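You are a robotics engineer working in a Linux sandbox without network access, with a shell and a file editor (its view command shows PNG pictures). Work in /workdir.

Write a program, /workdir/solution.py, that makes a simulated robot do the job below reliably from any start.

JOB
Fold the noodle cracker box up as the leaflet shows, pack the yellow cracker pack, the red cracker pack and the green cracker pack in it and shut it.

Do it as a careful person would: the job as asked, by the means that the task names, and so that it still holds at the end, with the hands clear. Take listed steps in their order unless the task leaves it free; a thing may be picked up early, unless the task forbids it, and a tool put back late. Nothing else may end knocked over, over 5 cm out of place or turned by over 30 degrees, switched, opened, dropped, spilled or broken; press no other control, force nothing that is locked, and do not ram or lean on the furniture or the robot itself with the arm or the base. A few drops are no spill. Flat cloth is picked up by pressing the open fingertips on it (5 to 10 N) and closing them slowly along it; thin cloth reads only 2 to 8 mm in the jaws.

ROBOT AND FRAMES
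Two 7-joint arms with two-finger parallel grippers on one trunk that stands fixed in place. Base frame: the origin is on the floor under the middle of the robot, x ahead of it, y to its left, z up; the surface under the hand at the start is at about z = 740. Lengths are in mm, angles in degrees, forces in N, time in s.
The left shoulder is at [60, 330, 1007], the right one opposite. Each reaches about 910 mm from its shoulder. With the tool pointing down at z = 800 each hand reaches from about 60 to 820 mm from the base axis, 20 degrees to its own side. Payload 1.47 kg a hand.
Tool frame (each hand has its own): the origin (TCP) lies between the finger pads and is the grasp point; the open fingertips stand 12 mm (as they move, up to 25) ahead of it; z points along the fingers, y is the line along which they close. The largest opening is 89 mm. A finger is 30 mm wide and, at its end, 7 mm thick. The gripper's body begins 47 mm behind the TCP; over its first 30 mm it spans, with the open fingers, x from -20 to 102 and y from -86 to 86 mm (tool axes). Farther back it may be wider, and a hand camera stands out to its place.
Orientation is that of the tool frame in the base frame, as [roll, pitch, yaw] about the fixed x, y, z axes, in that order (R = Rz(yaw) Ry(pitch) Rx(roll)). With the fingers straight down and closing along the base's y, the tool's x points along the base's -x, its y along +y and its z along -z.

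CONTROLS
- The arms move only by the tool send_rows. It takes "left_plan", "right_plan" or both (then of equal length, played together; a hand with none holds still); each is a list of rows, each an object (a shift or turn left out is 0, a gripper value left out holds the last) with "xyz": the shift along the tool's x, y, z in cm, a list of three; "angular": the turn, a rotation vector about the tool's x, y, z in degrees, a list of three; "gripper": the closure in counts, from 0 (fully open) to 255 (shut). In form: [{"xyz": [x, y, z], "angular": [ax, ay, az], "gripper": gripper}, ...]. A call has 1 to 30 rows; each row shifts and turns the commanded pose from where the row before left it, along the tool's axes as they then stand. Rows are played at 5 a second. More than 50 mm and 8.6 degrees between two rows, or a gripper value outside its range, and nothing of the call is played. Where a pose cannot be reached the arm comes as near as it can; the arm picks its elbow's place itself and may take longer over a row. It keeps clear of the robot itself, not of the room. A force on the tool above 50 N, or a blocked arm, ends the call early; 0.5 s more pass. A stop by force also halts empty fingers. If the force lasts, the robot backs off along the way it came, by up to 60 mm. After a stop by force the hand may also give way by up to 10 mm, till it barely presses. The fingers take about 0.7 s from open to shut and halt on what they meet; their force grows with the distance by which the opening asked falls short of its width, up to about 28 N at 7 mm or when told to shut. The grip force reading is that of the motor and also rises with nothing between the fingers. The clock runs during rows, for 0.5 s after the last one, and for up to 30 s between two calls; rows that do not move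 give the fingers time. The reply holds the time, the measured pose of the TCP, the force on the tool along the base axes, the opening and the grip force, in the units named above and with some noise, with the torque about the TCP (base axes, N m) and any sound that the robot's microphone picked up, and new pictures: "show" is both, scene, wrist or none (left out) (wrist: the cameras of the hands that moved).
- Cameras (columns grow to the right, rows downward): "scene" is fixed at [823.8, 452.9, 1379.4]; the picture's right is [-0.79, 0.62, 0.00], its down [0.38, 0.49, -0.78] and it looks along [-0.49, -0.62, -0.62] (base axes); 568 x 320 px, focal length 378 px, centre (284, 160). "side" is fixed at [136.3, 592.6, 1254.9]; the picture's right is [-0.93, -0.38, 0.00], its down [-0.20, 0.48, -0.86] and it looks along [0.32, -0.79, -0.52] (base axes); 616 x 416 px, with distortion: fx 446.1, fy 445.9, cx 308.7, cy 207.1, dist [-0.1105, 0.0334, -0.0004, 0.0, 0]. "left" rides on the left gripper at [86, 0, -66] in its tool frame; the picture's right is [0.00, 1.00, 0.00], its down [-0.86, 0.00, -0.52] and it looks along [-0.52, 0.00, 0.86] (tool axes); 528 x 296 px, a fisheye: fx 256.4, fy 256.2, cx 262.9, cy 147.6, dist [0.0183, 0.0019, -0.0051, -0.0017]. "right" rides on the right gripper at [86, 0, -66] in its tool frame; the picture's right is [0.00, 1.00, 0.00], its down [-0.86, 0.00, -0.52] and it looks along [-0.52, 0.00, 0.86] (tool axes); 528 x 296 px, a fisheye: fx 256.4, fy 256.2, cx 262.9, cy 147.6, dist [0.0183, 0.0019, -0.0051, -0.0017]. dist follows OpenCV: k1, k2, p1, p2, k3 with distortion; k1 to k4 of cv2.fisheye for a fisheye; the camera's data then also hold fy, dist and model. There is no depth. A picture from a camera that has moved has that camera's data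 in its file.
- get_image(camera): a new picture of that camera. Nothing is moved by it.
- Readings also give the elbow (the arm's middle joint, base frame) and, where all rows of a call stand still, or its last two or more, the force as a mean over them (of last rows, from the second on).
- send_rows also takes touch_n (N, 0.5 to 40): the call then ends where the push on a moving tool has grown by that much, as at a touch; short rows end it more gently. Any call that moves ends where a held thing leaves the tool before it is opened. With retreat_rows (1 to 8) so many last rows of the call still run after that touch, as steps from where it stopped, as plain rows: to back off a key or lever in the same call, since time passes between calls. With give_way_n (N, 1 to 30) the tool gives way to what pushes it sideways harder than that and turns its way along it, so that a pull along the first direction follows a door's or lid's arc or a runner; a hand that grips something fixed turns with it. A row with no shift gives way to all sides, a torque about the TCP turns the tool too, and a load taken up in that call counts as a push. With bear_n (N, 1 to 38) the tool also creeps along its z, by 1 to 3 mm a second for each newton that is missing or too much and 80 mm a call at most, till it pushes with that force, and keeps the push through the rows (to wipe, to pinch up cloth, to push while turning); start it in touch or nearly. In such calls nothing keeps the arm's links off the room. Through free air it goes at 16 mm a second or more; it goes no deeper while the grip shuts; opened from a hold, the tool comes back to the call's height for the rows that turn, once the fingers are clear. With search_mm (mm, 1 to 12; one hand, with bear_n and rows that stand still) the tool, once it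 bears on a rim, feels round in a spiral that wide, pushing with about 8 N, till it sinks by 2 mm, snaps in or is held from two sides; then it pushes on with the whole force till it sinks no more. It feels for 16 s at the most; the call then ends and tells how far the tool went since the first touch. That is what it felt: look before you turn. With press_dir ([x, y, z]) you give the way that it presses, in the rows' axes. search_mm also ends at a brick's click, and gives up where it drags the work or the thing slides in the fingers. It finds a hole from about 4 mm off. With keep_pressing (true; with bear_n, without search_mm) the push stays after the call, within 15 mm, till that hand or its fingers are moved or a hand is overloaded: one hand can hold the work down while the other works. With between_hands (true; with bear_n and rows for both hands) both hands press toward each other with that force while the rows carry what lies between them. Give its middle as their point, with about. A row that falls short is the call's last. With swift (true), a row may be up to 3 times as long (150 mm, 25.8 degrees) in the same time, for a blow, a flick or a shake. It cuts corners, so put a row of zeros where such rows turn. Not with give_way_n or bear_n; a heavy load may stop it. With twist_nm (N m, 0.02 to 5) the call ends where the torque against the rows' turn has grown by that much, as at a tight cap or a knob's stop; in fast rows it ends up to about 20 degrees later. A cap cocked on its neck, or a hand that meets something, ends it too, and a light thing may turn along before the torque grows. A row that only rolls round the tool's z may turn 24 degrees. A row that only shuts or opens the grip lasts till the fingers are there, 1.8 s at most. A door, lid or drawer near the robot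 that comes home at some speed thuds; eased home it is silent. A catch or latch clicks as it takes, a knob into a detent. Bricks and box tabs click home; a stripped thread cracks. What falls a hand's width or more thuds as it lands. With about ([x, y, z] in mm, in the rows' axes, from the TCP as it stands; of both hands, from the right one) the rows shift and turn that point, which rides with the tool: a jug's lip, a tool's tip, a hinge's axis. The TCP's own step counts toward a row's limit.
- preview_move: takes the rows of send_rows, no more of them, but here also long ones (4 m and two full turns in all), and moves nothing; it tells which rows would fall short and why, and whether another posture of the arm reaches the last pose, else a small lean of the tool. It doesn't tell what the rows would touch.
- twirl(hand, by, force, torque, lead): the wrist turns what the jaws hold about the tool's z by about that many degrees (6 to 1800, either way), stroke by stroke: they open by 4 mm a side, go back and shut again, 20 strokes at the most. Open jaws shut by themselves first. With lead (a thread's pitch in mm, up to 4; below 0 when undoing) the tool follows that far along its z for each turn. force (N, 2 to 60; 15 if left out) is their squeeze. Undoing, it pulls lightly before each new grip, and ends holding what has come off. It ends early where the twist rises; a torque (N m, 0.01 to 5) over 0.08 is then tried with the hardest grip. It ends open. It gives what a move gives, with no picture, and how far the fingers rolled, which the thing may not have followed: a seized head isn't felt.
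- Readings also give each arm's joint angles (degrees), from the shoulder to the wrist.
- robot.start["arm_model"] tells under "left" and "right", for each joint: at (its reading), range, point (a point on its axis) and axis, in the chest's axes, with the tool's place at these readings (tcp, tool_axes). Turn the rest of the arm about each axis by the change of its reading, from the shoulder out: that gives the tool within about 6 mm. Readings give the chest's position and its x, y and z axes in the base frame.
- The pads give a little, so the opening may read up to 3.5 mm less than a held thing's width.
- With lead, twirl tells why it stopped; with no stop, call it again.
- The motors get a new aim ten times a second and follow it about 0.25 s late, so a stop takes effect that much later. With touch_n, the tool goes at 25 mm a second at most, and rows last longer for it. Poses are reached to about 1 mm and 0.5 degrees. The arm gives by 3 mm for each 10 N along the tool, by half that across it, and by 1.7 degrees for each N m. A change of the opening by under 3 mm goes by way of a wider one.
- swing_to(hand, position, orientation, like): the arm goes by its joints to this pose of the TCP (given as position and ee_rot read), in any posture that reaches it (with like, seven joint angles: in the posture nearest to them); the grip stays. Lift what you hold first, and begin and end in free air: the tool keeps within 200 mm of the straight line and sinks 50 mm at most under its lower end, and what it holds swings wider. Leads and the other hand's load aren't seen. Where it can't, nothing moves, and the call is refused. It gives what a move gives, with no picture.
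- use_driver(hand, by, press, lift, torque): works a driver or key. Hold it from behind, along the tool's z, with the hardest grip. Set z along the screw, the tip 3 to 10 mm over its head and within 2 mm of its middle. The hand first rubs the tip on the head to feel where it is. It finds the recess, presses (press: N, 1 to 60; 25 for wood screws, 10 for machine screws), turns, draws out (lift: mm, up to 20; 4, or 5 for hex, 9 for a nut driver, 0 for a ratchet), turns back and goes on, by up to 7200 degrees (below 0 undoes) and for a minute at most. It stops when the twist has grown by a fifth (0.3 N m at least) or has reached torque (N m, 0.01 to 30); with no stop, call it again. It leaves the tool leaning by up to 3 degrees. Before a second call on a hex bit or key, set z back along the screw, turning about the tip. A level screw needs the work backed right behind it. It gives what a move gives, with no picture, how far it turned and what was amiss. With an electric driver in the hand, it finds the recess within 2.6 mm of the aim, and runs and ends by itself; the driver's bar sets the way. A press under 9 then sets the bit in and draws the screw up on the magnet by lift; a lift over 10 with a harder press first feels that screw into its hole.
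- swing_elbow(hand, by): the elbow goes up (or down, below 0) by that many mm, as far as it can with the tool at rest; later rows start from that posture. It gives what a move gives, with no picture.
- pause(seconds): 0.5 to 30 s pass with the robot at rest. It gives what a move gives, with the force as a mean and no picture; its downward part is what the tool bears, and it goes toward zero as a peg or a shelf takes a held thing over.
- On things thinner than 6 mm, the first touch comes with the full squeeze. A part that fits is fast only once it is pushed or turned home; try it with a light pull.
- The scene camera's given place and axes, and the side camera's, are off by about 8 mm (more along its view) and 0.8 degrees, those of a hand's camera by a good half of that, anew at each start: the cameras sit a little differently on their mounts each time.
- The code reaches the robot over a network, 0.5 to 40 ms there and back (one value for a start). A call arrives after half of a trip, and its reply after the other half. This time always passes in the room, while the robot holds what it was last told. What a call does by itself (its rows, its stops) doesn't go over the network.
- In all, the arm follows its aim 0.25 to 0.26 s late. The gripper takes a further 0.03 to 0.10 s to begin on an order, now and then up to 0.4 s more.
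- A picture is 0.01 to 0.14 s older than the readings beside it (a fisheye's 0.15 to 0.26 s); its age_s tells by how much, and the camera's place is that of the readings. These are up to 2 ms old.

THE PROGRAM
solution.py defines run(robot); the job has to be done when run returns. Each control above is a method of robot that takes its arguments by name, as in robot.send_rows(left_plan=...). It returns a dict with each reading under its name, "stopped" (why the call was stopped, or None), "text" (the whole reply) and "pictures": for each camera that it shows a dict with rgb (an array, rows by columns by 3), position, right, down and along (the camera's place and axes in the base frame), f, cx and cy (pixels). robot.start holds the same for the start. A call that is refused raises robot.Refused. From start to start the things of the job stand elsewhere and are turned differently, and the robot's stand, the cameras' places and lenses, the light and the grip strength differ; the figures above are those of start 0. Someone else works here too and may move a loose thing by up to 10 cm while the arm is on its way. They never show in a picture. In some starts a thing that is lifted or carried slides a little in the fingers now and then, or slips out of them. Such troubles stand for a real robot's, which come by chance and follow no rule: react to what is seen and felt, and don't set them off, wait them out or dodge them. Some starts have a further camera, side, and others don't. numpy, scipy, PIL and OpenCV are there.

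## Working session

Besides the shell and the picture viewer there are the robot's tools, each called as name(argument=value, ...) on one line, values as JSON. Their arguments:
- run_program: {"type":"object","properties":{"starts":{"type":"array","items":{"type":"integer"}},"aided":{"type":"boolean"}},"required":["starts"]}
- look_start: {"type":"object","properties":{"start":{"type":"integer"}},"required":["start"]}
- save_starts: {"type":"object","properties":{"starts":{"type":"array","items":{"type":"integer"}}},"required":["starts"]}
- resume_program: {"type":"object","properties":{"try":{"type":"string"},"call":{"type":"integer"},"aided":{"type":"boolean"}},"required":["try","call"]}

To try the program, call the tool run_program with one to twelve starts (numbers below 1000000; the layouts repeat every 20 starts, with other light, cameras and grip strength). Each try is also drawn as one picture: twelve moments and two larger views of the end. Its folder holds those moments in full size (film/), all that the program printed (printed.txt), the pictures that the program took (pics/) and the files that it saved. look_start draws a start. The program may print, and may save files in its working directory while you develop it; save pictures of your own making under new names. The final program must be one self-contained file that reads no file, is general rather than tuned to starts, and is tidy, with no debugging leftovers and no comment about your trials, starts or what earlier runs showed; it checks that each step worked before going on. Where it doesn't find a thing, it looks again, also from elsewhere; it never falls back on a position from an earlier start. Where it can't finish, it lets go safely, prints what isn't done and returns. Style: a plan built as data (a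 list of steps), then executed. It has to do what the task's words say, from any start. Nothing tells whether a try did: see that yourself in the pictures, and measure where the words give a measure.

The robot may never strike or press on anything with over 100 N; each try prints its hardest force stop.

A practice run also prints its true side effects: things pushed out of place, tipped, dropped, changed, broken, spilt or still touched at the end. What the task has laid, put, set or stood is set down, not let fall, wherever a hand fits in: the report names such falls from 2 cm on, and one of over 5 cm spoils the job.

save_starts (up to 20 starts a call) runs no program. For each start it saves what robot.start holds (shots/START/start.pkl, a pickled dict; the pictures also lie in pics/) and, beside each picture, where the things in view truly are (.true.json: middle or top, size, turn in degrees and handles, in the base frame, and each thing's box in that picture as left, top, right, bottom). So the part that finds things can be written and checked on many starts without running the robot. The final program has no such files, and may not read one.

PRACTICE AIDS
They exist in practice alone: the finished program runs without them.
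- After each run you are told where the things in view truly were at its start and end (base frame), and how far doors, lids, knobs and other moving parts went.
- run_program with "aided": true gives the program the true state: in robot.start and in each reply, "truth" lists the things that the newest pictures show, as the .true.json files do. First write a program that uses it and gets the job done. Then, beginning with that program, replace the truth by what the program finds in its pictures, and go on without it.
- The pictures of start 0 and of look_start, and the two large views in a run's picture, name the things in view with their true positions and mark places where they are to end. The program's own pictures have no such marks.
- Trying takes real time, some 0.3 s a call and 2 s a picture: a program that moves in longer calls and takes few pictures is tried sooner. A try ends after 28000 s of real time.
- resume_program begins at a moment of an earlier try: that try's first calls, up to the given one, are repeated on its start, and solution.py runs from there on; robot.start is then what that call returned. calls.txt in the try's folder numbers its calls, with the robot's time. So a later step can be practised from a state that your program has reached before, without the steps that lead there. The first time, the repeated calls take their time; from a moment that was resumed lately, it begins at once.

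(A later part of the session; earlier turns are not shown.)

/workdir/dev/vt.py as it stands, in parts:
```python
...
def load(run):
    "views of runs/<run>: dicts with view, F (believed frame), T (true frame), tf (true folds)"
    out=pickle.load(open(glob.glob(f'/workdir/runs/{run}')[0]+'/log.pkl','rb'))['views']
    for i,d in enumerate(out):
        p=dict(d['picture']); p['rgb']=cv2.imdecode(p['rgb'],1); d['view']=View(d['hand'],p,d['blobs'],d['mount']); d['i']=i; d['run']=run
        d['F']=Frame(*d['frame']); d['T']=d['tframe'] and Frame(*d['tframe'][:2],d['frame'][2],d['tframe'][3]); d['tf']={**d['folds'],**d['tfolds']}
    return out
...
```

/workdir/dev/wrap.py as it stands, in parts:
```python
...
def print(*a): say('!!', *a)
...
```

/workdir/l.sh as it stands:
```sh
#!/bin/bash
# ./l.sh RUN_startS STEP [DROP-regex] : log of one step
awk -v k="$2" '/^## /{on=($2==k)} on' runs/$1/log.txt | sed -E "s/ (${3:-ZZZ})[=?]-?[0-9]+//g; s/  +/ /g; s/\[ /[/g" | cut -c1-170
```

```bash
cd /workdir && ls runs | tail -12; grep '^## ' runs/052_start18/log.txt | cut -c1-150; ./l.sh 052_start18 16 'NS|FS|NFE|FFE|FW|IW'
```

```text
050_start2
050_start8
051_start1
051_start13
051_start16
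051_start18
051_start2
051_start8
052_start13
052_start18
052_start2
052_start8
## 0 find the blank and the packs call 0 t 0 frame [  0.   0. 740.] 0.0 box[ 442. -292.]-32 
## 1 slide the blank to where both hands reach it call 8 t 14 frame [ 442.6 -289.1  740. ] -31.8 box[ 1.  -2.8]-0 
## 2 calibrate the hand cameras call 23 t 37 frame [ 391.  -241.1  740. ] 4.8 box[-2.9  1.3]0 
## 3 fold up the near side call 51 t 72 frame [ 388.4 -239.1  740. ] 4.8 box[-0.5 -0.8]0 
## 4 fold up the far side call 94 t 130 frame [ 394.4 -240.8  740. ] 5.6 box[ 0.6 -0.2]0 NS=92 NFE=-37 NBE=-37
## 5 turn in the far front ear call 141 t 194 frame [ 392.5 -238.3  740. ] 7.0 box[ 0.3 -1.8]-0 NS=92 FS=91 NFE=-37 FFE=-31 NBE=-37 FBE=-31
## 6 turn in the near front ear call 161 t 227 frame [ 393.6 -241.   740. ] 7.1 box[0.6 1. ]-0 NS=92 FS=89 NFE?-37 FFE=87 NBE=-37 FBE=-31
## 7 crease the inner wall call 171 t 245 frame [ 394.7 -240.1  740. ] 7.0 box[0.3 0.1]-0 NS=88 FS=89 NFE=87 FFE=87 NBE=-37 FBE=-31
## 8 raise the front wall call 205 t 283 frame [ 398. -244.  740.] 7.0 box[0. 0.]0 NS=88 FS=89 NFE=87 FFE=87 FW=1 WT=3 IW=76 NBE=-37 FBE=-31
## 9 fold the inner wall over the ears and lock its tabs call 214 t 296 frame [ 397.7 -244.7  740. ] 7.1 box[0.4 0.6]-0 NS=88 FS=89 NFE=87 FFE=87 FW=2
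## 10 move the box to where both hands reach the lid call 264 t 371 frame [ 399. -249.  740.] 7.0 box[0. 0.]0 WT=82 NBE=-37 FBE?-31
## 11 turn in the near back ear call 278 t 391 frame [ 390.  -138.7  740. ] 5.1 box[0.  0.7]-0 WT=80 NBE?-37 FBE?-31
## 12 turn in the far back ear call 296 t 419 frame [ 390. -140.  740.] 5.0 box[0. 0.]0 WT=80 NBE=88 FBE?-31
## 13 crease the far wing call 306 t 437 frame [ 389.3 -138.8  740. ] 4.7 box[ 0.6 -1.3]0 WT=80 NBE?88 FBE=90
## 14 crease the near wing call 347 t 490 frame [ 390.  -140.9  740. ] 4.1 box[-1.1 -1. ]-0 WT=78 NBE=88 FBE=90 FWG=54
## 15 crease the flap call 389 t 542 frame [ 398.3 -142.2  740. ] 4.6 box[-0.3 -0.7]0 WT=78 NBE=88 FBE=90 NW=50 FWG=54
## 16 raise the back wall and the lid call 435 t 608 frame [ 400.2 -143.5  740. ] 4.2 box[-1.3 -0.5]1 WT=78 NBE=88 FBE=90 NW=50 FWG=54 FL=100
## 17 pack the yellow pack call 467 t 661 frame [ 399. -144.  740.] 5.0 box[0. 0.]0 WT=76 NBE=88 FBE?89 BW?33 LID=20 NW=51 FWG?54 FL=100
## 18 pack the red pack call 497 t 704 frame [ 397.9 -144.1  740. ] 4.4 box[1.1 0. ]1 WT=76 NBE=88 FBE=89 BW=33 LID?20 NW?51 FWG?54 FL=100
## 19 make room between them call 526 t 745 frame [ 398.5 -144.4  740. ] 4.6 box[0.6 0.4]0 WT=76 NBE=88 FBE=89 BW=33 LID?20 NW?51 FWG?54 FL=100
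## 20 pack the green pack call 554 t 783 frame [ 398.7 -143.6  740. ] 4.7 box[ 0.2 -0.5]0 WT=76 NBE=88 FBE=89 BW=33 LID?20 NW?51 FWG?54 FL=100
## 21 move the box to where both hands reach the wings call 578 t 813 frame [ 398.6 -145.   740. ] 4.5 box[0.5 1. ]1 WT=76 NBE=88 FBE=89 BW=33 LID?20 
## 22 shut the lid with its wings and flap inside call 592 t 834 frame [373.   33.5 740. ] 4.9 box[0.  0.5]0 WT=74 NBE?88 FBE=89 BW?32 LID?20 NW?50 FW
## end 861  box[-4.  -0.3]-0 WT?74 NBE=88 FBE=89 BW=32 LID=20 NW=50 FWG=54 FL=100 {'yellow': (array([-69.3,  -0.4,   3. ]), 0), 'red': (array([62.3, -
## 16 raise the back wall and the lid call 435 t 608 frame [400.2 -143.5 740. ] 4.2 box[-1.3 -0.5]1 WT=78 NBE=88 FBE=90 NW=50 FWG=54 FL=100
436 610 let_go:978 L[-1. -181.5 12.4] F[-1.1 0.4 0.6] w0 box[-2.2 0.6]-0 WT=78 NBE=88 FBE=90 NW=50 FWG=54 FL=100
437 611 let_go:979 L[-1.7 -181.4 100.2] F[0.1 0.1 0. ] w0 box[-2.2 0.6]-0 WT=78 NBE=88 FBE=90 NW=50 FWG=54 FL=100
438 615 clear_hands:988 L[-0. 130. 149.8] F[-0.1 -0.4 0.3] w0 R[-20.3 -219.9 150.7] F[0.7 -0.3 0.5] w0 box[-2.2 0.6]-0 WT=78 NBE=88 FBE?90 NW=50 FWG=54 FL=100
439 616 clear_hands:988 L[0.3 130. 149.9] F[0.3 1.1 -0.6] w0 R[-19.7 -219.6 149.9] F[0.3 -0. 0.3] w0 box[-2.2 0.6]-0 WT=78 NBE=88 FBE?90 NW=50 FWG=54 FL=100
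440 617 find_box:929 L[81.2 110.4 134.3] F[0.7 0. 0.7] w30 box[-2.2 0.6]-0 WT=78 NBE?88 FBE?90 NW=50 FWG=54 FL=100
 V44 l share 0.84 n215 0.1s doubt[0.2 0.3 0.1] err[0.4 -0.4]0.4 FWG51(54) FL97(100) NBE89 NW50(50)
442 619 pinch_front:1015 L[52.2 82.9 62. ] F[0.3 -1.1 0.3] w30 box[-0.4 0.4]-0 WT=78 NBE?88 FBE=90 NW=50 FWG?54 FL=100
443 620 pinch_front:1015 L[51.8 82.2 62.4] F[-0.4 -0.3 0.9] w30 box[-0.4 0.4]-0 WT=78 NBE?88 FBE=90 NW=50 FWG?54 FL=100
444 622 pinch_front:1016 L[51.6 82.8 18.8] F[-0.7 -0.8 0.1] w30 box[-0.4 0.4]-0 WT=78 NBE?88 FBE=90 NW=50 FWG?54 FL=100
445 624 pinch_front:1017 L[51.8 83.1 18.3] F[0. 0.1 -0.1] w10 box[-0.5 -0.5]-0 WT=78 NBE?88 FBE=90 NW=50 FWG?54 FL=100
446 626 find_box:929 R[-47. -211.1 143.2] F[0.2 0.8 -0.6] w24 box[-0.5 -0.5]-0 WT=78 NBE?88 FBE=90 NW=50 FWG?54 FL=100
447 628 find_box:929 R[-76.1 -199.6 137.1] F[0.6 -0.6 -0.6] w47 box[-0.5 -0.5]-0 WT=78 NBE=88 FBE=90 NW=50 FWG?54 FL=100
449 632 find_box:929 R[-105.6 -190. 130.2] F[0.7 0.2 -0.1] w70 box[-0.5 -0.5]-0 WT=78 NBE=88 FBE=90 NW=50 FWG?54 FL?100
451 633 find_box:929 R[-105.8 -190. 130.1] F[-0.3 -0.2 0.1] w70 box[-0.5 -0.5]-0 WT=78 NBE=88 FBE=90 NW=50 FWG?54 FL?100
 V45 r share 0.95 n105 0.1s doubt[0.7 0.6 0.2] err[1.3 0.9]-0.1 FL98 NW50(50)
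454 637 raise_back_:1309 R[-106.4 -209.4 18.3] F[0.7 0.3 -0.1] w70 box[-1.3 -0.9]0 WT=78 NBE=88 FBE?90 NW=50 FWG?54 FL=100 rj7=-171.2
455 638 raise_back_:1309 R[-104.7 -209.6 18.2] F[0.4 -0.2 0.2] w70 box[-1.3 -0.9]0 WT=78 NBE=88 FBE?90 NW=50 FWG?54 FL=100 rj7=-172.0
456 640 raise_back_:1310 R[-95.3 -208.6 17.7] F[0.6 2.8 3.7] w3 box[-1.5 -2.9]1 WT=78 NBE=88 FBE?90 NW=89 FWG?54 FL=100 rj7=-171.5
457 645 raise_back_:1316 R[-95.8 -72.4 124.5] F[-2. -2.6 -0.5] w3 box[-0.2 1.1]0/1 WT=77 NBE=89 FBE?90 LID=3 NW=91 FWG?54 FL=100
458 649 raise_back_:1317 R[-95.1 -107.4 104.4] F[-0.2 -1. 5.1] w3 box[0.7 -1. ]1 WT=77 NBE=88 FBE?90 LID=48 NW=91 FWG?54 FL=100
459 650 raise_back_:1319 R[-95.2 -121.1 112.7] F[-2.7 -0.7 -0.1] w3 box[-0.4 -1.9]1 WT=77 NBE=88 FBE?90 BW=52 LID=24 NW=90 FWG?54 FL=100
460 652 raise_back_:1320 R[-103. -120.7 113.5] F[-0.2 -0.2 -0.2] w70 box[-0.3 -0.9]1 WT=77 NBE=88 FBE?90 BW?52 LID=20 NW=51 FWG?54 FL=100
461 653 raise_back_:1321 R[-104. -76.3 136.5] F[0.1 0.1 -0.3] w70 box[-0.3 -0.9]1 WT=77 NBE=88 FBE=89 BW?52 LID=20 NW=51 FWG?54 FL?100
462 654 let_go:979 R[-103.9 -75.9 239.6] F[-0.9 0.1 -0.9] w70 box[-0.3 -0.9]1 WT=77 NBE?88 FBE=89 BW=33 LID?20 NW=51 FWG?54 FL=100
463 655 let_go:977 L[50.4 82.6 18.9] F[0.4 0. 0. ] w29 box[-0.3 -0.9]1 WT=76 NBE?88 FBE=89 BW=33 LID?20 NW=51 FWG?54 FL=100
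464 657 let_go:979 L[48.9 82.4 240.5] F[-0.7 0.3 -0.5] w29 box[-0.3 -0.9]1 WT=76 NBE=88 FBE?89 BW=33 LID=20 NW=51 FWG?54 FL=100
465 660 find_box:929 R[-151.9 -101.8 240.4] F[0.4 0.9 -0.7] w14 box[-0.3 -0.9]1 WT=76 NBE=88 FBE?89 BW?33 LID=20 NW=51 FWG?54 FL=100
466 661 find_box:929 R[-164.1 -110.6 238.8] F[-0.6 0.5 0.3] w0 box[-0.3 -0.9]1 WT=76 NBE=88 FBE?89 BW?33 LID=20 NW=51 FWG?54 FL=100
 V46 r share 0.69 n173 0.5s doubt[0.4 0.6 0.4] err[4.7 0.7]-0.5 BW*94 LID*32(20)! BAD
```

```bash
cd /workdir && ./l.sh 052_start2 16 'NS|FS|NFE|FFE|FW|IW'; ./l.sh 052_start18 22 'NS|FS|NFE|FFE|FW|IW'; cat dev/e25.py dev/e26.py dev/e28.py dev/e29.py; grep -n "def raise_lid" -A32 dev/prims.py
```

```text
## 16 raise the back wall and the lid call 430 t 573 frame [398. -54.8 740. ] 4.6 box[-1. -0.1]0 WT=77 NBE=89 FBE=88 NW=50 FWG=51 FL=101
431 575 let_go:978 L[0.1 -183.2 17.1] F[-0.2 -0.2 0.3] w0 box[-0.9 0.9]0 WT=77 NBE=89 FBE=88 NW=50 FWG=51 FL=101
432 576 let_go:979 L[-0.7 -181.7 97.5] F[-0.4 0.4 -0.2] w0 box[-0.9 0.9]0 WT=77 NBE=89 FBE=88 NW=50 FWG=51 FL=101
433 580 clear_hands:988 L[3.1 128.7 152.1] F[-0.4 0.2 0. ] w0 R[-18.9 -219.7 149. ] F[0.2 -0.1 0.8] w0 box[-0.9 0.9]0 WT=77 NBE=89 FBE?88 NW=50 FWG=51 FL=101
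434 581 clear_hands:988 L[2.7 128.3 152. ] F[-0.4 1.1 0.3] w0 R[-19.2 -219.7 148.9] F[0.3 -1. 0. ] w0 box[-0.9 0.9]0 WT=77 NBE=89 FBE?88 NW=50 FWG=51 FL=101
435 583 find_box:929 L[83.4 109. 135.3] F[0.1 0.3 -0.2] w30 box[-0.9 0.9]0 WT=77 NBE?89 FBE?88 NW=50 FWG=51 FL=101
 V45 l share 0.91 n213 0.1s doubt[0.2 0.4 0.1] err[0.4 3.1]-0.1 FBE80 FWG51(51) FL97(101) NBE86
437 585 pinch_front:1015 L[51. 83.3 59.3] F[0. 0.1 -1. ] w30 box[-0.4 -3.1]0 WT=77 NBE?89 FBE=88 NW=50 FWG?51 FL=101
438 586 pinch_front:1015 L[52.6 83. 62.5] F[-0.8 0.6 0.7] w30 box[-0.4 -3.1]0 WT=77 NBE?89 FBE=88 NW=50 FWG?51 FL=101
439 588 pinch_front:1016 L[51.7 84.6 18.2] F[-0.7 0.1 0. ] w30 box[-0.4 -3.1]0 WT=77 NBE?89 FBE=88 NW=50 FWG?51 FL=101
440 589 pinch_front:1017 L[53. 84.6 18.1] F[0. -0. 0.2] w10 box[0.9 0.8]0 WT=77 NBE?89 FBE=87 NW=50 FWG?51 FL=101
441 591 find_box:929 R[-49.3 -211.6 142.9] F[-0. -0.5 0. ] w25 box[0.9 0.8]0 WT=77 NBE?89 FBE=87 NW=50 FWG?51 FL=101
442 594 find_box:929 R[-79.3 -200.2 136.1] F[-1.4 -0.6 0. ] w49 box[0.9 0.8]0 WT=77 NBE=89 FBE=87 NW=50 FWG?51 FL?101
443 596 find_box:929 R[-105.6 -190. 129.8] F[0.1 0.4 -0.5] w70 box[0.9 0.8]0 WT=77 NBE=89 FBE=87 NW=50 FWG?51 FL?101
 V46 r share 0.97 n105 0.1s doubt[0.8 0.5 0.2] err[1.4 0.4]0.1 FL99 NW48(50)
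445 598 raise_back_:1309 R[-107. -207.9 78.1] F[0.2 0.1 -0.2] w70 box[-1.4 -0.4]-0 WT=77 NBE=89 FBE=87 NW=50 FWG?51 FL=101 STOP row 7 (right hand): the arm was blocked (f
!! Could not raise the back wall and the lid: stopped in row 7 (right hand): the arm was blocked (forearm on something outside); the commanded pose is now the measured on
446 599 let_go:979 R[-107.1 -207.9 100.1] F[0.2 -0.1 0.4] w70 box[-1.4 -0.4]-0 WT=77 NBE=89 FBE=87 NW=50 FWG?51 FL=101
448 602 let_go:977 L[50.7 82.9 18.3] F[-0.2 0.1 0.1] w29 box[-1.4 -0.4]-0 WT=76 NBE=89 FBE=87 NW=50 FWG?51 FL=101
449 603 let_go:979 L[49.7 83.6 99.2] F[-0.7 -0.1 -0.3] w29 box[-1.4 -0.4]-0 WT=76 NBE=89 FBE?87 NW=50 FWG?51 FL=101
450 606 clear_hands:988 L[1.2 129.5 149.8] F[-0.2 0.4 0. ] w0 R[-21.3 -220.5 150.2] F[0.2 -1.2 0.7] w0 box[-1.4 -0.4]-0 WT=76 NBE=89 FBE?87 NW=50 FWG=51 FL=101
451 608 clear_hands:988 L[1. 129.5 149.9] F[-0.6 -0.4 0.3] w0 R[-20.4 -219.6 149.4] F[-0.6 -0.3 -0.6] w0 box[-1.4 -0.4]-0 WT=76 NBE=89 FBE?87 NW=50 FWG=51 FL=101
452 610 clear_hands:988 L[1.1 129.6 149.8] F[0. 0.5 1.1] w0 R[-20.5 -220.4 149.7] F[0.2 -0.9 0.1] w0 box[-1.4 -0.4]-0 WT=76 NBE=89 FBE?87 NW=50 FWG=51 FL=101
453 611 find_box:929 L[30.5 79.2 190.1] F[-0.7 0.2 0. ] w60 box[-1.4 -0.4]-0 WT=76 NBE=89 FBE?87 NW=50 FWG=51 FL=101
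 V47 l share 0.86 n247 0.1s doubt[0.6 0.2 0.2] err[0.5 0.5]0.5 FBE86 FWG50(51) FL98(101) NBE89(89) NW49(50)
455 612 clear_hands:988 L[-0.9 130.4 151.2] F[-0.3 0.7 -0.2] w0 R[-19.6 -220.2 149.7] F[0.8 -0.7 -1. ] w0 box[-0.5 -0.5]-1 WT=76 NBE=89 FBE?87 NW=50 FWG=51 FL=101
456 614 find_box:929 L[83. 109. 135.9] F[0.3 1.3 0.1] w30 box[-0.5 -0.5]-1 WT=76 NBE?89 FBE?87 NW=50 FWG=51 FL=101
 V48 l share 0.92 n213 0.1s doubt[0.2 0.4 0.1] err[0.5 4.1]0.6 FBE79 FWG51(51) FL97(101) NBE86 BAD
458 615 pinch_front:1015 L[51.1 83.3 62.2] F[0.7 -0.9 0.4] w30 box[0. 0.]0 WT=76 NBE?89 FBE=87 NW=50 FWG?51 FL=101
459 616 pinch_front:1015 L[51.3 83.2 61.8] F[-0.3 0.2 1.1] w30 box[0. 0.]0 WT=76 NBE?89 FBE=87 NW=50 FWG?51 FL=101
460 618 pinch_front:1016 L[51.2 84. 18.1] F[-0. -0.4 -0.2] w30 box[0. 0.]0 WT=76 NBE?89 FBE=87 NW=50 FWG?51 FL=101
461 620 pinch_front:1017 L[51.2 83.7 18.1] F[-0.1 -0.1 -0. ] w10 box[-1. 0.1]0 WT=76 NBE?89 FBE=87 NW=50 FWG?51 FL=101
462 622 find_box:929 R[-47.4 -209.5 143. ] F[-0. -0.4 -0.5] w25 box[-1. 0.1]0 WT=76 NBE?89 FBE=87 NW=50 FWG?51 FL=101
463 624 find_box:929 R[-78.5 -199.2 137. ] F[-0.2 0.9 0.5] w49 box[-1. 0.1]0 WT=76 NBE=89 FBE=87 NW=50 FWG?51 FL?101
464 626 find_box:929 R[-105.4 -190.3 130.3] F[-0.4 0.2 -0.3] w70 box[-1. 0.1]0 WT=76 NBE=89 FBE=87 NW=50 FWG?51 FL?101
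 V49 r share 0.95 n105 0.1s doubt[0.8 0.5 0.2] err[2.3 -0.1]-0.2 FL99 NW48(50)
466 629 raise_back_:1309 R[-103.8 -209. 16.9] F[-1.3 0.3 -0.8] w70 box[-2.3 0.1]0 WT=76 NBE=89 FBE?87 NW=50 FWG?51 FL=101
467 630 raise_back_:1309 R[-105.2 -209.2 18. ] F[-0.9 0.8 0.6] w70 box[-2.3 0.1]0 WT=76 NBE=89 FBE?87 NW=50 FWG?51 FL=101
468 632 raise_back_:1310 R[-96.9 -208.7 19.6] F[0.6 1.5 2.5] w3 box[-2.6 -2.9]0 WT=75 NBE=89 FBE?87 NW=90 FWG?51 FL=101
469 637 raise_back_:1316 R[-96.9 -71. 125.5] F[-2.2 -2.1 -0.8] w3 box[-1.3 1. ]0/1 WT=75 NBE=89 FBE?87 LID=3 NW=91 FWG?51 FL=101
470 641 raise_back_:1317 R[-96.3 -104.9 105.6] F[0.5 1.3 3.4] w3 box[-1.5 -2. ]1 WT=75 NBE=89 FBE?87 LID=47 NW=91 FWG?51 FL=101
471 642 raise_back_:1319 R[-97.9 -120. 113.8] F[0.1 -0.2 -0.7] w3 box[-1.4 -1. ]0/1 WT=75 NBE=89 FBE?87 BW=47 LID=28 NW=90 FWG?51 FL=101
472 644 raise_back_:1320 R[-106. -120. 114.2] F[0.4 -0.3 -0. ] w70 box[-2.3 0.1]0 WT=75 NBE=89 FBE?87 BW?47 LID=20 NW=50 FWG?51 FL=101
473 645 raise_back_:1321 R[-106.2 -75.2 138. ] F[0. -0.6 0.4] w70 box[-2.3 0.1]0 WT=75 NBE=89 FBE=88 BW?47 LID=20 NW=50 FWG?51 FL?101
474 646 let_go:979 R[-106.3 -74.5 239.7] F[-0.5 0.2 -0.5] w70 box[-2.3 0.1]0 WT=75 NBE?89 FBE=88 BW=33 LID?20 NW=50 FWG?51 FL=101
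475 647 let_go:977 L[49.5 83.4 18.1] F[0. 0.2 0.2] w28 box[-2.3 0.1]0 WT=73 NBE?89 FBE=88 BW=32 LID?20 NW=50 FWG?51 FL=101
476 649 let_go:979 L[49.4 82.7 238.7] F[0.2 0.7 -0.8] w28 box[-2.3 0.1]0 WT=73 NBE=89 FBE?88 BW=32 LID=20 NW=50 FWG?51 FL=101
477 652 find_box:929 R[-155.4 -103.9 240.4] F[0.4 -0. 0.1] w11 box[-2.3 0.1]0 WT=73 NBE=89 FBE?88 BW?32 LID=20 NW=50 FWG?51 FL=101
478 653 find_box:929 R[-163.5 -109.6 240.7] F[0.1 0.3 0.1] w0 box[-2.3 0.1]0 WT=73 NBE=89 FBE?88 BW?32 LID=20 NW=50 FWG?51 FL=101
 V50 r share 0.64 n277 0.4s doubt[0.4 0.4 0.3] err[2.4 0.7]0.4 BW*28 LID*24(20) NW49(50)
## 22 shut the lid with its wings and flap inside call 592 t 834 frame [373. 33.5 740. ] 4.9 box[0. 0.5]0 WT=74 NBE?88 FBE=89 BW?32 LID?20 NW?50 FWG?54 FL=100
593 836 let_go:979 L[27.2 112.3 238.5] F[-0.7 0.4 -0.5] w28 box[0. 0.5]0 WT=74 NBE?88 FBE?89 BW?32 LID=20 NW=50 FWG?54 FL=100
594 837 clear_hands:988 L[1.7 129. 241.6] F[0.6 0.7 0. ] w0 R[-21. -219. 240.1] F[-0.2 -1.1 0.7] w0 box[0. 0.5]0 WT=74 NBE=88 FBE?89 BW=32 LID=20 NW=50 FWG=54 FL=100
595 839 find_box:929 R[-53.8 -193.9 240.2] F[0. 0.2 0.2] w0 box[0. 0.5]0 WT=74 NBE=88 FBE?89 BW=32 LID=20 NW=50 FWG=54 FL=100
596 842 find_box:929 R[-89.9 -166.8 239.5] F[-0.7 0.1 0.9] w0 box[0. 0.5]0 WT=74 NBE=88 FBE?89 BW=32 LID=20 NW=50 FWG=54 FL=100
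597 844 find_box:929 R[-125.7 -141.4 239.7] F[0.2 0.2 0. ] w0 box[0. 0.5]0 WT=74 NBE=88 FBE?89 BW=32 LID=20 NW=50 FWG?54 FL=100
598 846 find_box:929 R[-159.7 -114.7 239.3] F[1.4 -0.6 0.1] w0 box[0. 0.5]0 WT=74 NBE=88 FBE?89 BW?32 LID=20 NW=50 FWG?54 FL=100
599 847 find_box:929 R[-164. -110.9 240.5] F[0.3 -0.8 0.2] w0 box[0. 0.5]0 WT=74 NBE=88 FBE?89 BW?32 LID=20 NW=50 FWG?54 FL=100
 V72 r share 0.63 n329 0.5s doubt[0.4 0.4 0.4] err[4. 0.4]0.2 BW*24 LID*26(20)
601 849 tuck_wings:1443 L[101.1 59.4 242. ] F[0.5 -0. -0.2] w0 box[-4. -0.3]-0 WT=74 NBE=88 FBE?89 BW?32 LID=20 NW=50 FWG=54 FL=100
602 851 tuck_wings:1444 L[113.1 -6.2 227.9] F[-0.8 -0.1 -0.2] w0 box[-4. -0.3]-0 WT=74 NBE=88 FBE=89 BW?32 LID=20 NW=50 FWG=54 FL=100
603 853 tuck_wings:1444 L[126.4 -70.3 215. ] F[-0.7 -0.2 -0.3] w0 box[-4. -0.3]-0 WT=74 NBE=88 FBE=89 BW=32 LID=20 NW=50 FWG=54 FL=100
604 855 tuck_wings:1444 L[138.4 -126.3 203.2] F[0.2 -0. 0.5] w0 box[-4. -0.3]-0 WT=74 NBE=88 FBE=89 BW=32 LID=20 NW=50 FWG=54 FL=100
605 856 tuck_wings:1445 L[146.9 -140.9 146.3] F[0.1 0.1 -0.3] w0 R[-149.1 -140.7 145.2] F[1. 0.5 0.2] w0 box[-4. -0.3]-0 WT?74 NBE=88 FBE=89 BW=32 LID=20 NW=50 FWG=54 FL=
606 858 tuck_wings:1447 L[145.6 -184.9 130.9] F[-0.1 -0.7 -0.7] w0 R[-146.7 -196.2 125.2] F[1.3 -0.4 0. ] w0 box[-4. -0.3]-0 WT?74 NBE=88 FBE=89 BW=32 LID=20 NW=50 FWG=54
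!! Could not shut the lid with its wings and flap inside: a pose is out of reach.
607 860 let_go:979 R[-145.5 -196.1 241.3] F[-0.2 0. -0.4] w0 box[-4. -0.3]-0 WT?74 NBE=88 FBE=89 BW=32 LID=20 NW=50 FWG=54 FL=100
608 860 let_go:979 L[145.1 -183.4 142. ] F[-0.3 -0.4 0.8] w0 box[-4. -0.3]-0 WT?74 NBE=88 FBE=89 BW=32 LID=20 NW=50 FWG=54 FL=100 REACH left row 1 (row 1: the arm is stre
!! Could not shut the lid with its wings and flap inside: a pose is out of reach.
609 861 let_go:979 L[144.4 -182.7 145.9] F[0.8 0.4 0.2] w0 box[-4. -0.3]-0 WT?74 NBE=88 FBE=89 BW=32 LID=20 NW=50 FWG=54 FL=100 REACH left row 1 (row 1: the arm is stretc
!! Could not raise the hands: a pose is out of reach.
!! Not done: shut the lid with its wings and flap inside; press the front wall firm
def main(b):
    b.true_frame(); b.cw['left']=0; b.cw['right']=60
    Rl=ori(80,(0,12))
    panel(b,'right',V(97,-205,0),X,40,-90,106,0,first=False); b.pic('right')
    b.up('left',60); b.up('right',50); b.true_frame()
    b.go('',right=[((120,-300,130),ori(-90),70),((-120,-300,130),ori(-90),70),((-120,-210,120),ori(-90),70)])
    b.go('',left=[((30,-175,70),Rl,0)]); b.hold('left',(30,-175,3),Rl); b.true_frame()
    panel(b,'right',V(-97,-205,0),-X,40,-90,106,0); b.pic('right')
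    b.up('left',40); b.up('right',50); b.true_frame()
    b.go('',right=[((-100,-310,120),ori(0),70),((0,-310,100),ori(0),70)])
    b.hold('left',(0,-185,3),Rl); b.true_frame()
    panel(b,'right',V(0,-297.7,0),-Y,41.3,0,172,4); b.pic('right')
    b.up('left',110); b.wait(); b.show('flat'); b.true_frame()
    b.go('',left=[((55,83,120),ori(0),40)],right=[((-105,-220,130),ori(0),70),((-105,-220,130),ori(90),70)]); b.pic('left'); b.true_frame()
    grab_front(b,x=55); raise_lid(b); b.pic('right'); drop_front(b); b.pic('left'); b.show('raised'); b.true_frame()
    b.go('',left=[((80,60,240),ori(0),0),((150,-100,240),ori(180),0)],right=[((-150,-120,240),ori(180),0)]); b.pic('right'); b.true_frame(); b.show('ready')
    squeeze(b,38,b.ang('lid'))
    b.go('',left=[((150,100,200),ori(180),0)],right=[((-20,45,150),ori(180),0)])
    b.go('home',right=[((-20,45,85),ori(180),0),((-20,45,50),ori(180),0)],step=5,settle=5)
    b.up('right',100); b.pic('right'); b.show('shut')
    for i in range(3): b.wait(10); b.show('later')
def packs(b):
    say('   ',*[f"{n} {b.B.T@(V(*b.truth[n+' cracker pack']['centre'])-b.o)}" for n in ('yellow','red','green')])
def main(b):
    b.true_frame(); b.cw['left']=40; b.cw['right']=70
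    b.go('',right=[((-150,-200,240),ori(90),0)]); b.pic('left')
    put(b,'yellow',-40); b.true_frame(); put(b,'red',40); b.true_frame()
    Q=ori(90); b.at('',left=[((0,-1.5,90),Q,0)],step=25)
    for z in (18,14,11,8):
        b.at('',left=[((0,-1.5,z),Q,0)],step=25)
        b.go('spread',left=[((0,-1.5,z),Q,w) for w in (10,20,30,36)],settle=3); b.pic('left'); packs(b)
        b.go('',left=[((0,-1.5,z),Q,0)],settle=2)
    b.at('',left=[((0,-1.5,14),Q,0)],step=25)
    b.go('spread',left=[((0,-1.5,14),Q,w) for w in (20,35,45,52,57)],settle=3); b.pic('left'); packs(b); b.up('left',90)
    put(b,'green',0,gz=11); b.pic('left'); packs(b); b.true_frame()
    b.at('',left=[((0,83,100),ori(0),26),((0,83,27),ori(0),26)],step=25)
    b.go('grab',left=[((0,83,27),ori(0),0)],settle=3,sync=True)
    carry(b,375,20,5); t,R,w=b.cur('left'); b.go('',left=[(t,R,26)],settle=2); b.up('left',90); b.pic('left'); packs(b); b.show('moved'); b.true_frame()
    b.go('',left=[((100,60,220),ori(0),0),((150,-100,220),ori(180),0)],right=[((-150,-120,240),ori(180),0)]); b.pic('right'); b.true_frame(); b.show('ready')
    squeeze(b,38,b.ang('lid'))
    b.go('',left=[((150,150,200),ori(180),0)]); b.go('',right=[((-20,45,150),ori(180),0)])
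    b.go('home',right=[((-20,45,85),ori(180),0),((-20,45,50),ori(180),0)],step=5,settle=5)
    b.up('right',100); b.pic('right'); b.show('shut')
    for i in range(3): b.wait(10); b.show('later')
def W(b,x,y,z,cam,w=0,lean=(0,0)): return (b.B.T@(V(x,y,740+z)-b.o),b.B.T@ori(cam,lean),w)
def main(b):
    b.frame(0,0,0); b.both=True
    b.swing('left',((300,210,310),ori(180),0)); b.swing('right',((290,-200,310),ori(180),0))
    b.go('',left=[b.cur('left')],right=[b.cur('right')]); b.pic('left'); b.pic('right'); b.true_frame()
    c=b.o.copy()
    for cam,p in ((90,(c[0]-20,c[1]-190,230)),(0,(c[0]+60,c[1]-60,200)),(-90,(c[0]-20,c[1]+20,170))):
        b.go('',right=[W(b,*p,cam)],settle=1); b.pic('right')
    b.go('',right=[W(b,300,-420,250,-90)])
    for cam,p in ((-180,(c[0]-80,c[1]+70,220)),(-90,(c[0]-40,c[1]+90,200)),(0,(c[0]+20,c[1]+80,170)),(80,(c[0]-40,c[1]+60,170))):
        b.go('',left=[W(b,*p,cam)],settle=1); b.pic('left')
    pl=V(-20,60,3); pr=V(0,-230,3); Rl=ori(80); Rr=ori(-90)
    b.at('over',left=[(pl+Z*12,Rl,0)],right=[(pr+Z*60,Rr,0),(pr+Z*12,Rr,0)])
    for dz in (3,0,-2,-4):
        b.go('press',left=[(pl+Z*dz,Rl,0)],right=[(pr+Z*dz,Rr,0)],step=3,settle=1)
    b.frame(385,-200,5)
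    b.go('drag',left=[(pl+Z*dz,Rl,0)],right=[(pr+Z*dz,Rr,0)],step=8,astep=1.5)
    b.go('up',left=[(pl+Z*160,Rl,0)],right=[(pr+Z*160,Rr,0)],settle=1); b.pic('left'); b.pic('right'); b.show('end')
def main(b):
    b.frame(0,0,0)
    b.swing('left',((300,260,310),ori(180),0)); b.swing('right',((290,-200,310),ori(180),0)); b.pic('right'); b.true_frame()
    sg=-1
    for w,N,step,lean,d in ((0,8,8,0,Y),(0,22,8,0,Y),(0,22,2,0,Y),(0,10,25,0,Y),(60,10,8,0,Y),(60,25,8,0,Y),(0,12,8,25,Y),(0,12,8,45,Y),(0,22,8,0,X),(60,22,8,0,X),(0,4,8,0,Y),(0,35,8,0,Y)):
        R=ori(-90,(0,-lean)); pt=V(0,-20,3+14.5*sin(lean))
        b.at('',right=[(pt+Z*60,R,w),(pt+Z*3,R,w)])
        z=-1
        for i in range(4):
            b.go('',right=[(pt+Z*z,R,w)],step=3); f=b.F['right'][2]
            if f>N-1.5: break
            z-=min(5,(N-f)/2.6)
        b.go('',right=[(pt+Z*z+d*sg*40,R,w)],step=step); F=b.B.T@b.F['right']
        b.go('',right=[(pt+Z*90+d*sg*40,R,w)]); b.pic('right')
        t=b.truth['box']; say(w,N,step,lean,d*sg,'F',F,'moved',b.B.T@(V(*t['centre'])-b.o)); b.true_frame(); sg=-sg
178:def raise_lid(b,h='right'):
179-    def pin(bw,lid,W,back=0,x=-97):
180-        R=ori(90,(0,bw+lid-35)); return (lidpt(bw,lid,95,-16)+X*x-R[:,2]*back,R,W)
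181-    b.at('',**{h:[pin(0,0,70,70,-105),pin(0,0,70,0,-105)]},step=20)
182-    b.go('pinch',**{h:[pin(0,0,30),pin(0,0,0)]},step=3,settle=3)
183-    b.go('pull',**{h:[pin(t,0,0) for t in list(range(10,81,10))+[88,92]]},step=12,settle=10); b.pic('side'); b.show('up')
184-    b.go('lid',**{h:[pin(t,95-t,0) for t in (80,70,60,50,42,36)]},step=10,settle=10); b.pic('side'); b.show('lid')
185-    b.go('back',**{h:[pin(40,48,0),pin(43,33,0)]},step=12)
186-    b.go('let go',**{h:[pin(43,33,30),pin(43,33,70,0,-105)]},step=5,settle=2); b.go('',**{h:[pin(43,33,70,70,-105)]})
187-def padpos(b,h,o,out):
188-    R=b.B.T@b.R[h]; y=R[:,1]*np.sign(R[:,1]@out); return (b.tip(h)+y*b.w[h]/2-o)@out
189-def first_pass(b,h,o,out,L,cam,C=15):
190-    P,r,z=catch(b,h,o,out,L,cam,W=70,N=C+1); d=L-r; done=False
191-    for ts in ((3,6),(10,14,18),(22,26,30),(35,39,43)):
192-        b.go('arc',**{h:[P((L-d)*cos(t),z+L*sin(t)-max(0,d-4)*0.7*sin(max(t-14,0))) for t in ts]},step=5)
193-        t=ts[-1]; c=(b.B.T@b.F[h])@(out*cos(t)+Z*sin(t))
194-        if (b.B.T@b.F[h])@out<2.5: break
195-        done=t>28
196-        d+=np.clip((C-c)/1.6,-2,3)
197-    b.go('',**{h:[P(L-6,34),P(L+7,30)]})
198-    return done
199-def second_pass(b,h,o,out,L,cam,t0=18):
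200-    P,r,z=catch(b,h,o,out,L,cam,W=70,N=7,z0=1.5)
201-    e=padpos(b,h,o,out)-L*cos(t0); say('   shift',round(e,1)); r0=r-L*cos(t0)
202-    b.go('second',**{h:[P(L*cos(t)+e+(r0-e)*cos(t)/cos(t0)+1.5*sin(t),z+L*(sin(t)-sin(t0))) for t in (25,33,42,52,63,75,88)]},step=6)
203-    return (b.B.T@b.F[h])@out>2.5,o+out*e
204-def panel(b,h,o,out,L,cam,th,hold,first=True):
205-    for i in range(4):
206-        if first and not first_pass(b,h,o,out,L,cam): continue
207-        first=True; b.true_frame()
208-        ok,o2=second_pass(b,h,o,out,L,cam)
209-        if ok: break
210-        b.up(h,30)
```

```bash
cd /workdir && python3 - <<'E'
import json,glob
for S in range(20):
    T={}
    for f in glob.glob(f'shots/{S}/pics/*.true.json'):
        d=json.load(open(f)); d=d if isinstance(d,list) else d.get('things',d)
        for t in d: T[t['name']]=t
    out=[]
    for n,t in T.items():
        if n.startswith('noodle') or 'cracker pack' in n: continue
        c=t.get('centre') or t.get('top'); 
        if c is None: continue
        out.append(f"{n[:12]}({c[0]:.0f},{c[1]:.0f},{c[2]-740:.0f}|{'x'.join(str(round(v)) for v in t.get('size',[]))}|{t.get('yaw',0):.0f})")
    print(S,' '.join(out))
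E
grep -n "def squeeze" -A18 dev/prims.py; ls runs | grep -E '^04[012]'; grep -A30 ready runs/042*/log.txt | cut -c1-200 | head -40
```

```text
0 bamboo slat(405,346,16|200x24x8|0)
1 bamboo slat(405,454,16|200x24x8|0) dowel cap(605,385,9|19x19x18|90)
2 bamboo slat(405,446,16|200x24x8|0) box leaflet(712,-77,133|420x193x265|-93)
3 bamboo slat(355,292,16|200x24x8|0)
4 bamboo slat(355,554,16|200x24x8|0) dowel cap(555,485,9|19x19x18|90)
5 bamboo slat(405,454,16|200x24x8|0) dowel cap(605,385,9|19x19x18|90)
6 bamboo slat(405,446,16|200x24x8|0) box leaflet(728,-107,133|420x193x265|-98)
7 bamboo slat(405,454,16|200x24x8|0) dowel cap(605,385,9|19x19x18|90)
8 dowel cap(555,435,9|19x19x18|90) bamboo slat(355,396,16|200x24x8|0)
9 bamboo slat(355,292,16|200x24x8|0)
10 box leaflet(715,-230,133|420x193x265|-106) bamboo slat(355,292,16|200x24x8|0) dowel cap(500,330,9|19x19x18|90)
11 bamboo slat(405,400,16|200x24x8|0) dowel cap(550,385,9|19x19x18|90)
12 bamboo slat(405,450,16|200x24x8|0) dowel cap(550,435,9|19x19x18|90)
13 bamboo slat(405,192,16|200x24x8|0)
14 bamboo slat(405,504,16|200x24x8|0) dowel cap(605,435,9|19x19x18|90)
15 bamboo slat(405,346,16|200x24x8|0) dowel cap(550,385,9|19x19x18|90) box leaflet(801,-239,133|420x193x265|-93)
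16 box leaflet(764,-267,133|420x193x265|-81) bamboo slat(405,346,16|200x24x8|0)
17 box leaflet(758,-158,133|420x193x265|-99) bamboo slat(405,346,16|200x24x8|0) dowel cap(550,385,9|19x19x18|90)
18 
19 dowel cap(555,280,9|19x19x18|90) bamboo slat(355,296,16|200x24x8|0)
223:def squeeze(b,bw0,lid0):
224-    def F(sg,bw,lid,x,d,dy=0,dz=0):
225-        R=ori(180,(sg*13,0)); n=V(-sg*cos(13),0,sin(13))
226-        return (lidpt(bw,lid,125,-d)+V(sg*x,dy,dz)-n*14.5,R,0)
227-    def both(tag,pts,**kw): b.go(tag,left=[F(1,*p) for p in pts],right=[F(-1,*p) for p in pts],**kw)
228-    b.both=True
229-    both('above',[(bw0,lid0,140,18,55,20)]); both('beside',[(bw0,lid0,135,18)],step=20)
230-    both('squeeze',[(bw0,lid0,117,18),(bw0,lid0,107,21),(bw0,lid0,94.5,23)],step=5,settle=2); b.pic('right'); b.pic('left'); b.show('seen')
231-    for bw,lid,dy in ((42,38,0),(48,50,0),(57,51,0),(65,52,0),(74,53,0),(82,54,1),(90,56,2),(90,64,3),(90,71,3),(90,78,3)):
232-        both(f'{bw}/{lid}',[(bw,lid,94.5,23,dy)],step=8)
233-        if (bw,lid) in ((65,52),(82,54),(90,64),(90,78)): b.pic('right'); b.show('  seen')
234-    both('let go',[(90,78,102,23,3),(90,78,125,23,3,5),(90,78,135,23,3,60)],step=10); b.pic('right'); b.pic('left'); b.wait(2); b.show('free')
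040_start1
041_start1
042_start1
```

View /workdir/start0/pics/000_scene.png

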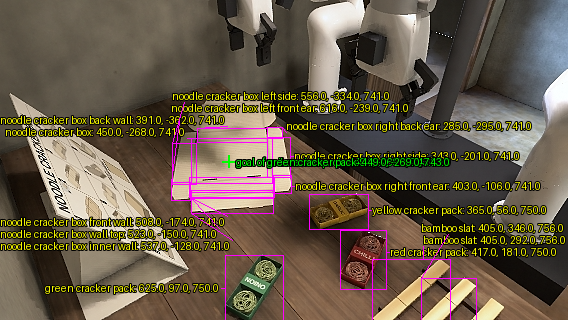

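```bash
cd /workdir && grep -E '^(44[1-5]|46[2-7]) ' runs/052_start2/log.txt | sed -E 's/ box.*FL[=?][0-9]+//' | cut -c1-300; grep -h ELBOW runs/052_start*/log.txt | sed -E 's/ (L|R)\[.*ELBOW/ ELBOW/' | head -30; ./l.sh 052_start13 9 'NS|FS|NFE|FFE|NBE|FBE' | tail -22; grep '^## 1[01]' runs/05[12]*/log.txt | cut -c1-150
```

```text
441  591 find_box:929     R[ -49.3 -211.6  142.9] F[-0.  -0.5  0. ] w25
442  594 find_box:929     R[ -79.3 -200.2  136.1] F[-1.4 -0.6  0. ] w49
443  596 find_box:929     R[-105.6 -190.   129.8] F[ 0.1  0.4 -0.5] w70
445  598 raise_back_:1309 R[-107.  -207.9   78.1] F[ 0.2  0.1 -0.2] w70 STOP row 7 (right hand): the arm was blocked (forearm on somethi
462  622 find_box:929     R[ -47.4 -209.5  143. ] F[-0.  -0.4 -0.5] w25
463  624 find_box:929     R[ -78.5 -199.2  137. ] F[-0.2  0.9  0.5] w49
464  626 find_box:929     R[-105.4 -190.3  130.3] F[-0.4  0.2 -0.3] w70
466  629 raise_back_:1309 R[-103.8 -209.    16.9] F[-1.3  0.3 -0.8] w70
467  630 raise_back_:1309 R[-105.2 -209.2   18. ] F[-0.9  0.8  0.6] w70
273 375 press_tabs_:1251 R[-65.4 85.2 68.9] F[-0.4 0.2 0.3] w0 box[0.7 -1.2]0 FW=91 WT=59 IW=120
274 376 press_tabs_:1251 R[-66.4 83.6 69.5] F[0.4 0.4 0.3] w0 box[0.7 -1.2]0 FW=91 WT=59 IW=120
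275 378 press_tabs_:1252 R[-66. 83.6 56.3] F[0.9 -0.2 0.5] w0 box[0.7 -1.2]0 FW=90 WT=59 IW=120
276 379 press_tabs_:1262 L[41.7 81.7 11.2] F[0.5 0.7 6. ] w10 R[-65.9 83.8 54.3] F[-0.4 -0.4 2.6] w0 box[0.7 -1.2]0 FW=90 WT=58 IW=120
277 380 press_tabs_:1262 L[41.6 81.9 8.3] F[1.7 0.7 5.7] w10 R[-66.1 83.5 53.8] F[-2. -1.3 9.6] w0 box[0.7 -1.2]0 FW=90 WT=59 IW=120
278 382 press_tabs_:1262 L[41.3 82. 6. ] F[0.1 0.1 4.8] w9 R[-66.1 83.8 53.5] F[-3.2 -2.4 14.1] w0 box[0.7 -1.2]0 FW=90 WT=60 IW=119
279 383 press_tabs_:1262 L[41.4 82.2 4. ] F[0.2 2.1 6.8] w9 R[-65.8 84.1 52.7] F[-3.2 -3.1 19.9] w0 box[0.7 -1.2]0/1 FW=90 WT=68 IW=112 BW=-1
280 384 press_tabs_:1262 L[41.2 82.2 3.2] F[0.4 2.3 5.6] w9 R[-65.8 84. 52.5] F[-2.3 -2.5 23.4] w0 box[0.7 -1.2]0/1 FW=90 WT=70 IW=110 BW=-1
281 385 press_tabs_:1262 L[41.3 82.2 2.7] F[0.7 1.8 8. ] w9 R[-65.7 84.1 52.3] F[-3.3 -3.6 32.6] w0 box[0.7 -1.2]0/1 FW=90 WT=71 IW=109 BW=-1
282 386 press_tabs_:1262 L[41.5 82.2 2.7] F[0.7 2.7 8.3] w10 R[-65.7 84.3 51.8] F[-5.3 -5. 38.8] w0 box[0.7 -1.2]0/1 FW=90 WT=72 IW=108 BW=-1
283 387 press_tabs_:1262 L[41.6 82.1 2.7] F[0.4 2.2 8.1] w9 R[-65.5 84. 50.9] F[-5.6 -5.5 40.2] w0 box[0.7 -1.2]0/1 FW=90 WT=82 IW=98 BW=-1 HEARD click, click
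284 388 press_tabs_:1266 L[41.3 81.7 2.8] F[2. 0.5 6.2] w14 R[-65.7 84.7 51. ] F[-6. -3.6 38.1] w0 box[0.7 -1.2]0/1 FW=90 WT=83 IW=98 BW=-2
285 389 press_tabs_:1266 L[41.3 81.8 2.8] F[2.2 -0.4 5.8] w14 R[-65.6 84.7 51. ] F[-7. -3.3 39.5] w0 box[0.7 -1.2]0/1 FW=90 WT=84 IW=97 BW=-2
286 390 press_tabs_:1266 L[41.5 81.9 2.7] F[2.1 1. 5. ] w14 R[-65.6 84.4 50.9] F[-9. -2.2 40.6] w0 box[0.7 -1.2]0/1 FW=90 WT=84 IW=96 BW=-1
287 392 press_tabs_:1267 L[41.7 82. 2.7] F[2. 0.3 5.1] w14 R[-65.3 84.5 50.9] F[-8.4 -2.5 40.8] w0 box[0.7 -1.2]0/1 FW=90 WT=85 IW=96 BW=-1
288 393 press_tabs_:1268 R[-66.3 81.7 62.4] F[0.6 -0.2 0.6] w0 box[0.7 -1.2]0 FW=89 WT=83 IW=96 REACH rightrow 2 (row 2: the arm would meet the other arm; short by 7.0 mm
!! Could not fold the inner wall over the ears and lock its tabs: a pose is out of reach.
289 394 let_go:979 R[-66.6 82.2 63.5] F[0.1 -0.5 1.1] w0 box[0.7 -1.2]0 FW=89 WT=83 IW=96 REACH rightrow 1 (row 1: the arm would meet the other arm; short by 36.0 mm and 
!! Could not fold the inner wall over the ears and lock its tabs: a pose is out of reach.
290 395 let_go:979 R[-66.6 82.2 63.5] F[0.2 -0.1 -0.8] w0 box[0.7 -1.2]0 FW=89 WT=83 IW=96 REACH rightrow 1 (row 1: the arm would meet the other arm; short by 38.0 mm and
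!! Could not raise the hands: a pose is out of reach.
!! Not done: fold the inner wall over the ears and lock its tabs; move the box to where both hands reach the lid; turn in the near back ear; turn in the far back ear; cre
runs/051_start1/log.txt:## 10 move the box to where both hands reach the lid call 225 t 328 frame [ 400. -218.  740.] 7.0 box[0. 0.]0 WT=84 NBE=-37 FB
runs/051_start1/log.txt:## 11 turn in the near back ear call 237 t 347 frame [ 391.8 -116.4  740. ] 5.3 box[0.2 0.4]-0 WT=82 NBE?-37 FBE?-32
runs/051_start13/log.txt:## 10 move the box to where both hands reach the lid call 291 t 410 frame [ 394. -214.  740.] 8.0 box[0. 0.]0 WT=82 NBE=-34 F
runs/051_start13/log.txt:## 11 turn in the near back ear call 303 t 430 frame [ 393.2 -109.7  740. ] 4.9 box[-0.2 -0.2]0 WT=80 NBE?-34 FBE?-32
runs/051_start16/log.txt:## 10 move the box to where both hands reach the lid call 239 t 349 frame [ 400.  -208.2  740. ] 8.2 box[1.1 1.1]-0 WT=82 NBE
runs/051_start16/log.txt:## 11 turn in the near back ear call 251 t 368 frame [393.6 -98.2 740. ] 4.7 box[-0.6  0.2]0 WT=80 NBE?-38 FBE?-31
runs/051_start18/log.txt:## 10 move the box to where both hands reach the lid call 285 t 416 frame [ 399. -245.  740.] 7.0 box[0. 0.]0 WT=83 NBE=-33 F
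runs/051_start18/log.txt:## 11 turn in the near back ear call 297 t 436 frame [ 392.2 -138.   740. ] 5.2 box[-0.2  0. ]-0 WT=81 NBE?-33 FBE?-33
runs/051_start2/log.txt:## 10 move the box to where both hands reach the lid call 245 t 342 frame [ 398. -105.  740.] 7.0 box[0. 0.]0 WT=82 NBE=-38 FB
runs/051_start2/log.txt:## 11 turn in the near back ear call 257 t 360 frame [393.2 -51.5 740. ] 5.2 box[-1.3 -0.4]-0 WT=80 NBE?-38 FBE?-37
runs/051_start8/log.txt:## 10 move the box to where both hands reach the lid call 257 t 368 frame [ 403.3 -165.4  740. ] 5.6 box[-2.2  0.6]0 WT=84 NBE
runs/051_start8/log.txt:## 11 turn in the near back ear call 269 t 389 frame [392.9 -60.8 740. ] 5.5 box[-1.  -0.1]-0 WT=82 NBE?-36 FBE?-35
runs/052_start18/log.txt:## 10 move the box to where both hands reach the lid call 264 t 371 frame [ 399. -249.  740.] 7.0 box[0. 0.]0 WT=82 NBE=-37 F
runs/052_start18/log.txt:## 11 turn in the near back ear call 278 t 391 frame [ 390.  -138.7  740. ] 5.1 box[0.  0.7]-0 WT=80 NBE?-37 FBE?-31
runs/052_start2/log.txt:## 10 move the box to where both hands reach the lid call 258 t 346 frame [ 401. -108.  740.] 7.0 box[0. 0.]0 WT=82 NBE=-34 FB
runs/052_start2/log.txt:## 11 turn in the near back ear call 272 t 365 frame [393.8 -50.8 740. ] 5.2 box[-0.9 -0.1]-0 WT=80 NBE?-34 FBE?-36
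runs/052_start8/log.txt:## 10 move the box to where both hands reach the lid call 263 t 369 frame [ 399.6 -169.3  740. ] 7.4 box[-1.6  0.5]1 WT=85 NBE
runs/052_start8/log.txt:## 11 turn in the near back ear call 277 t 389 frame [391.7 -61.  740. ] 4.8 box[ 0.3 -0. ]0 WT=83 NBE?-38 FBE?-36
```

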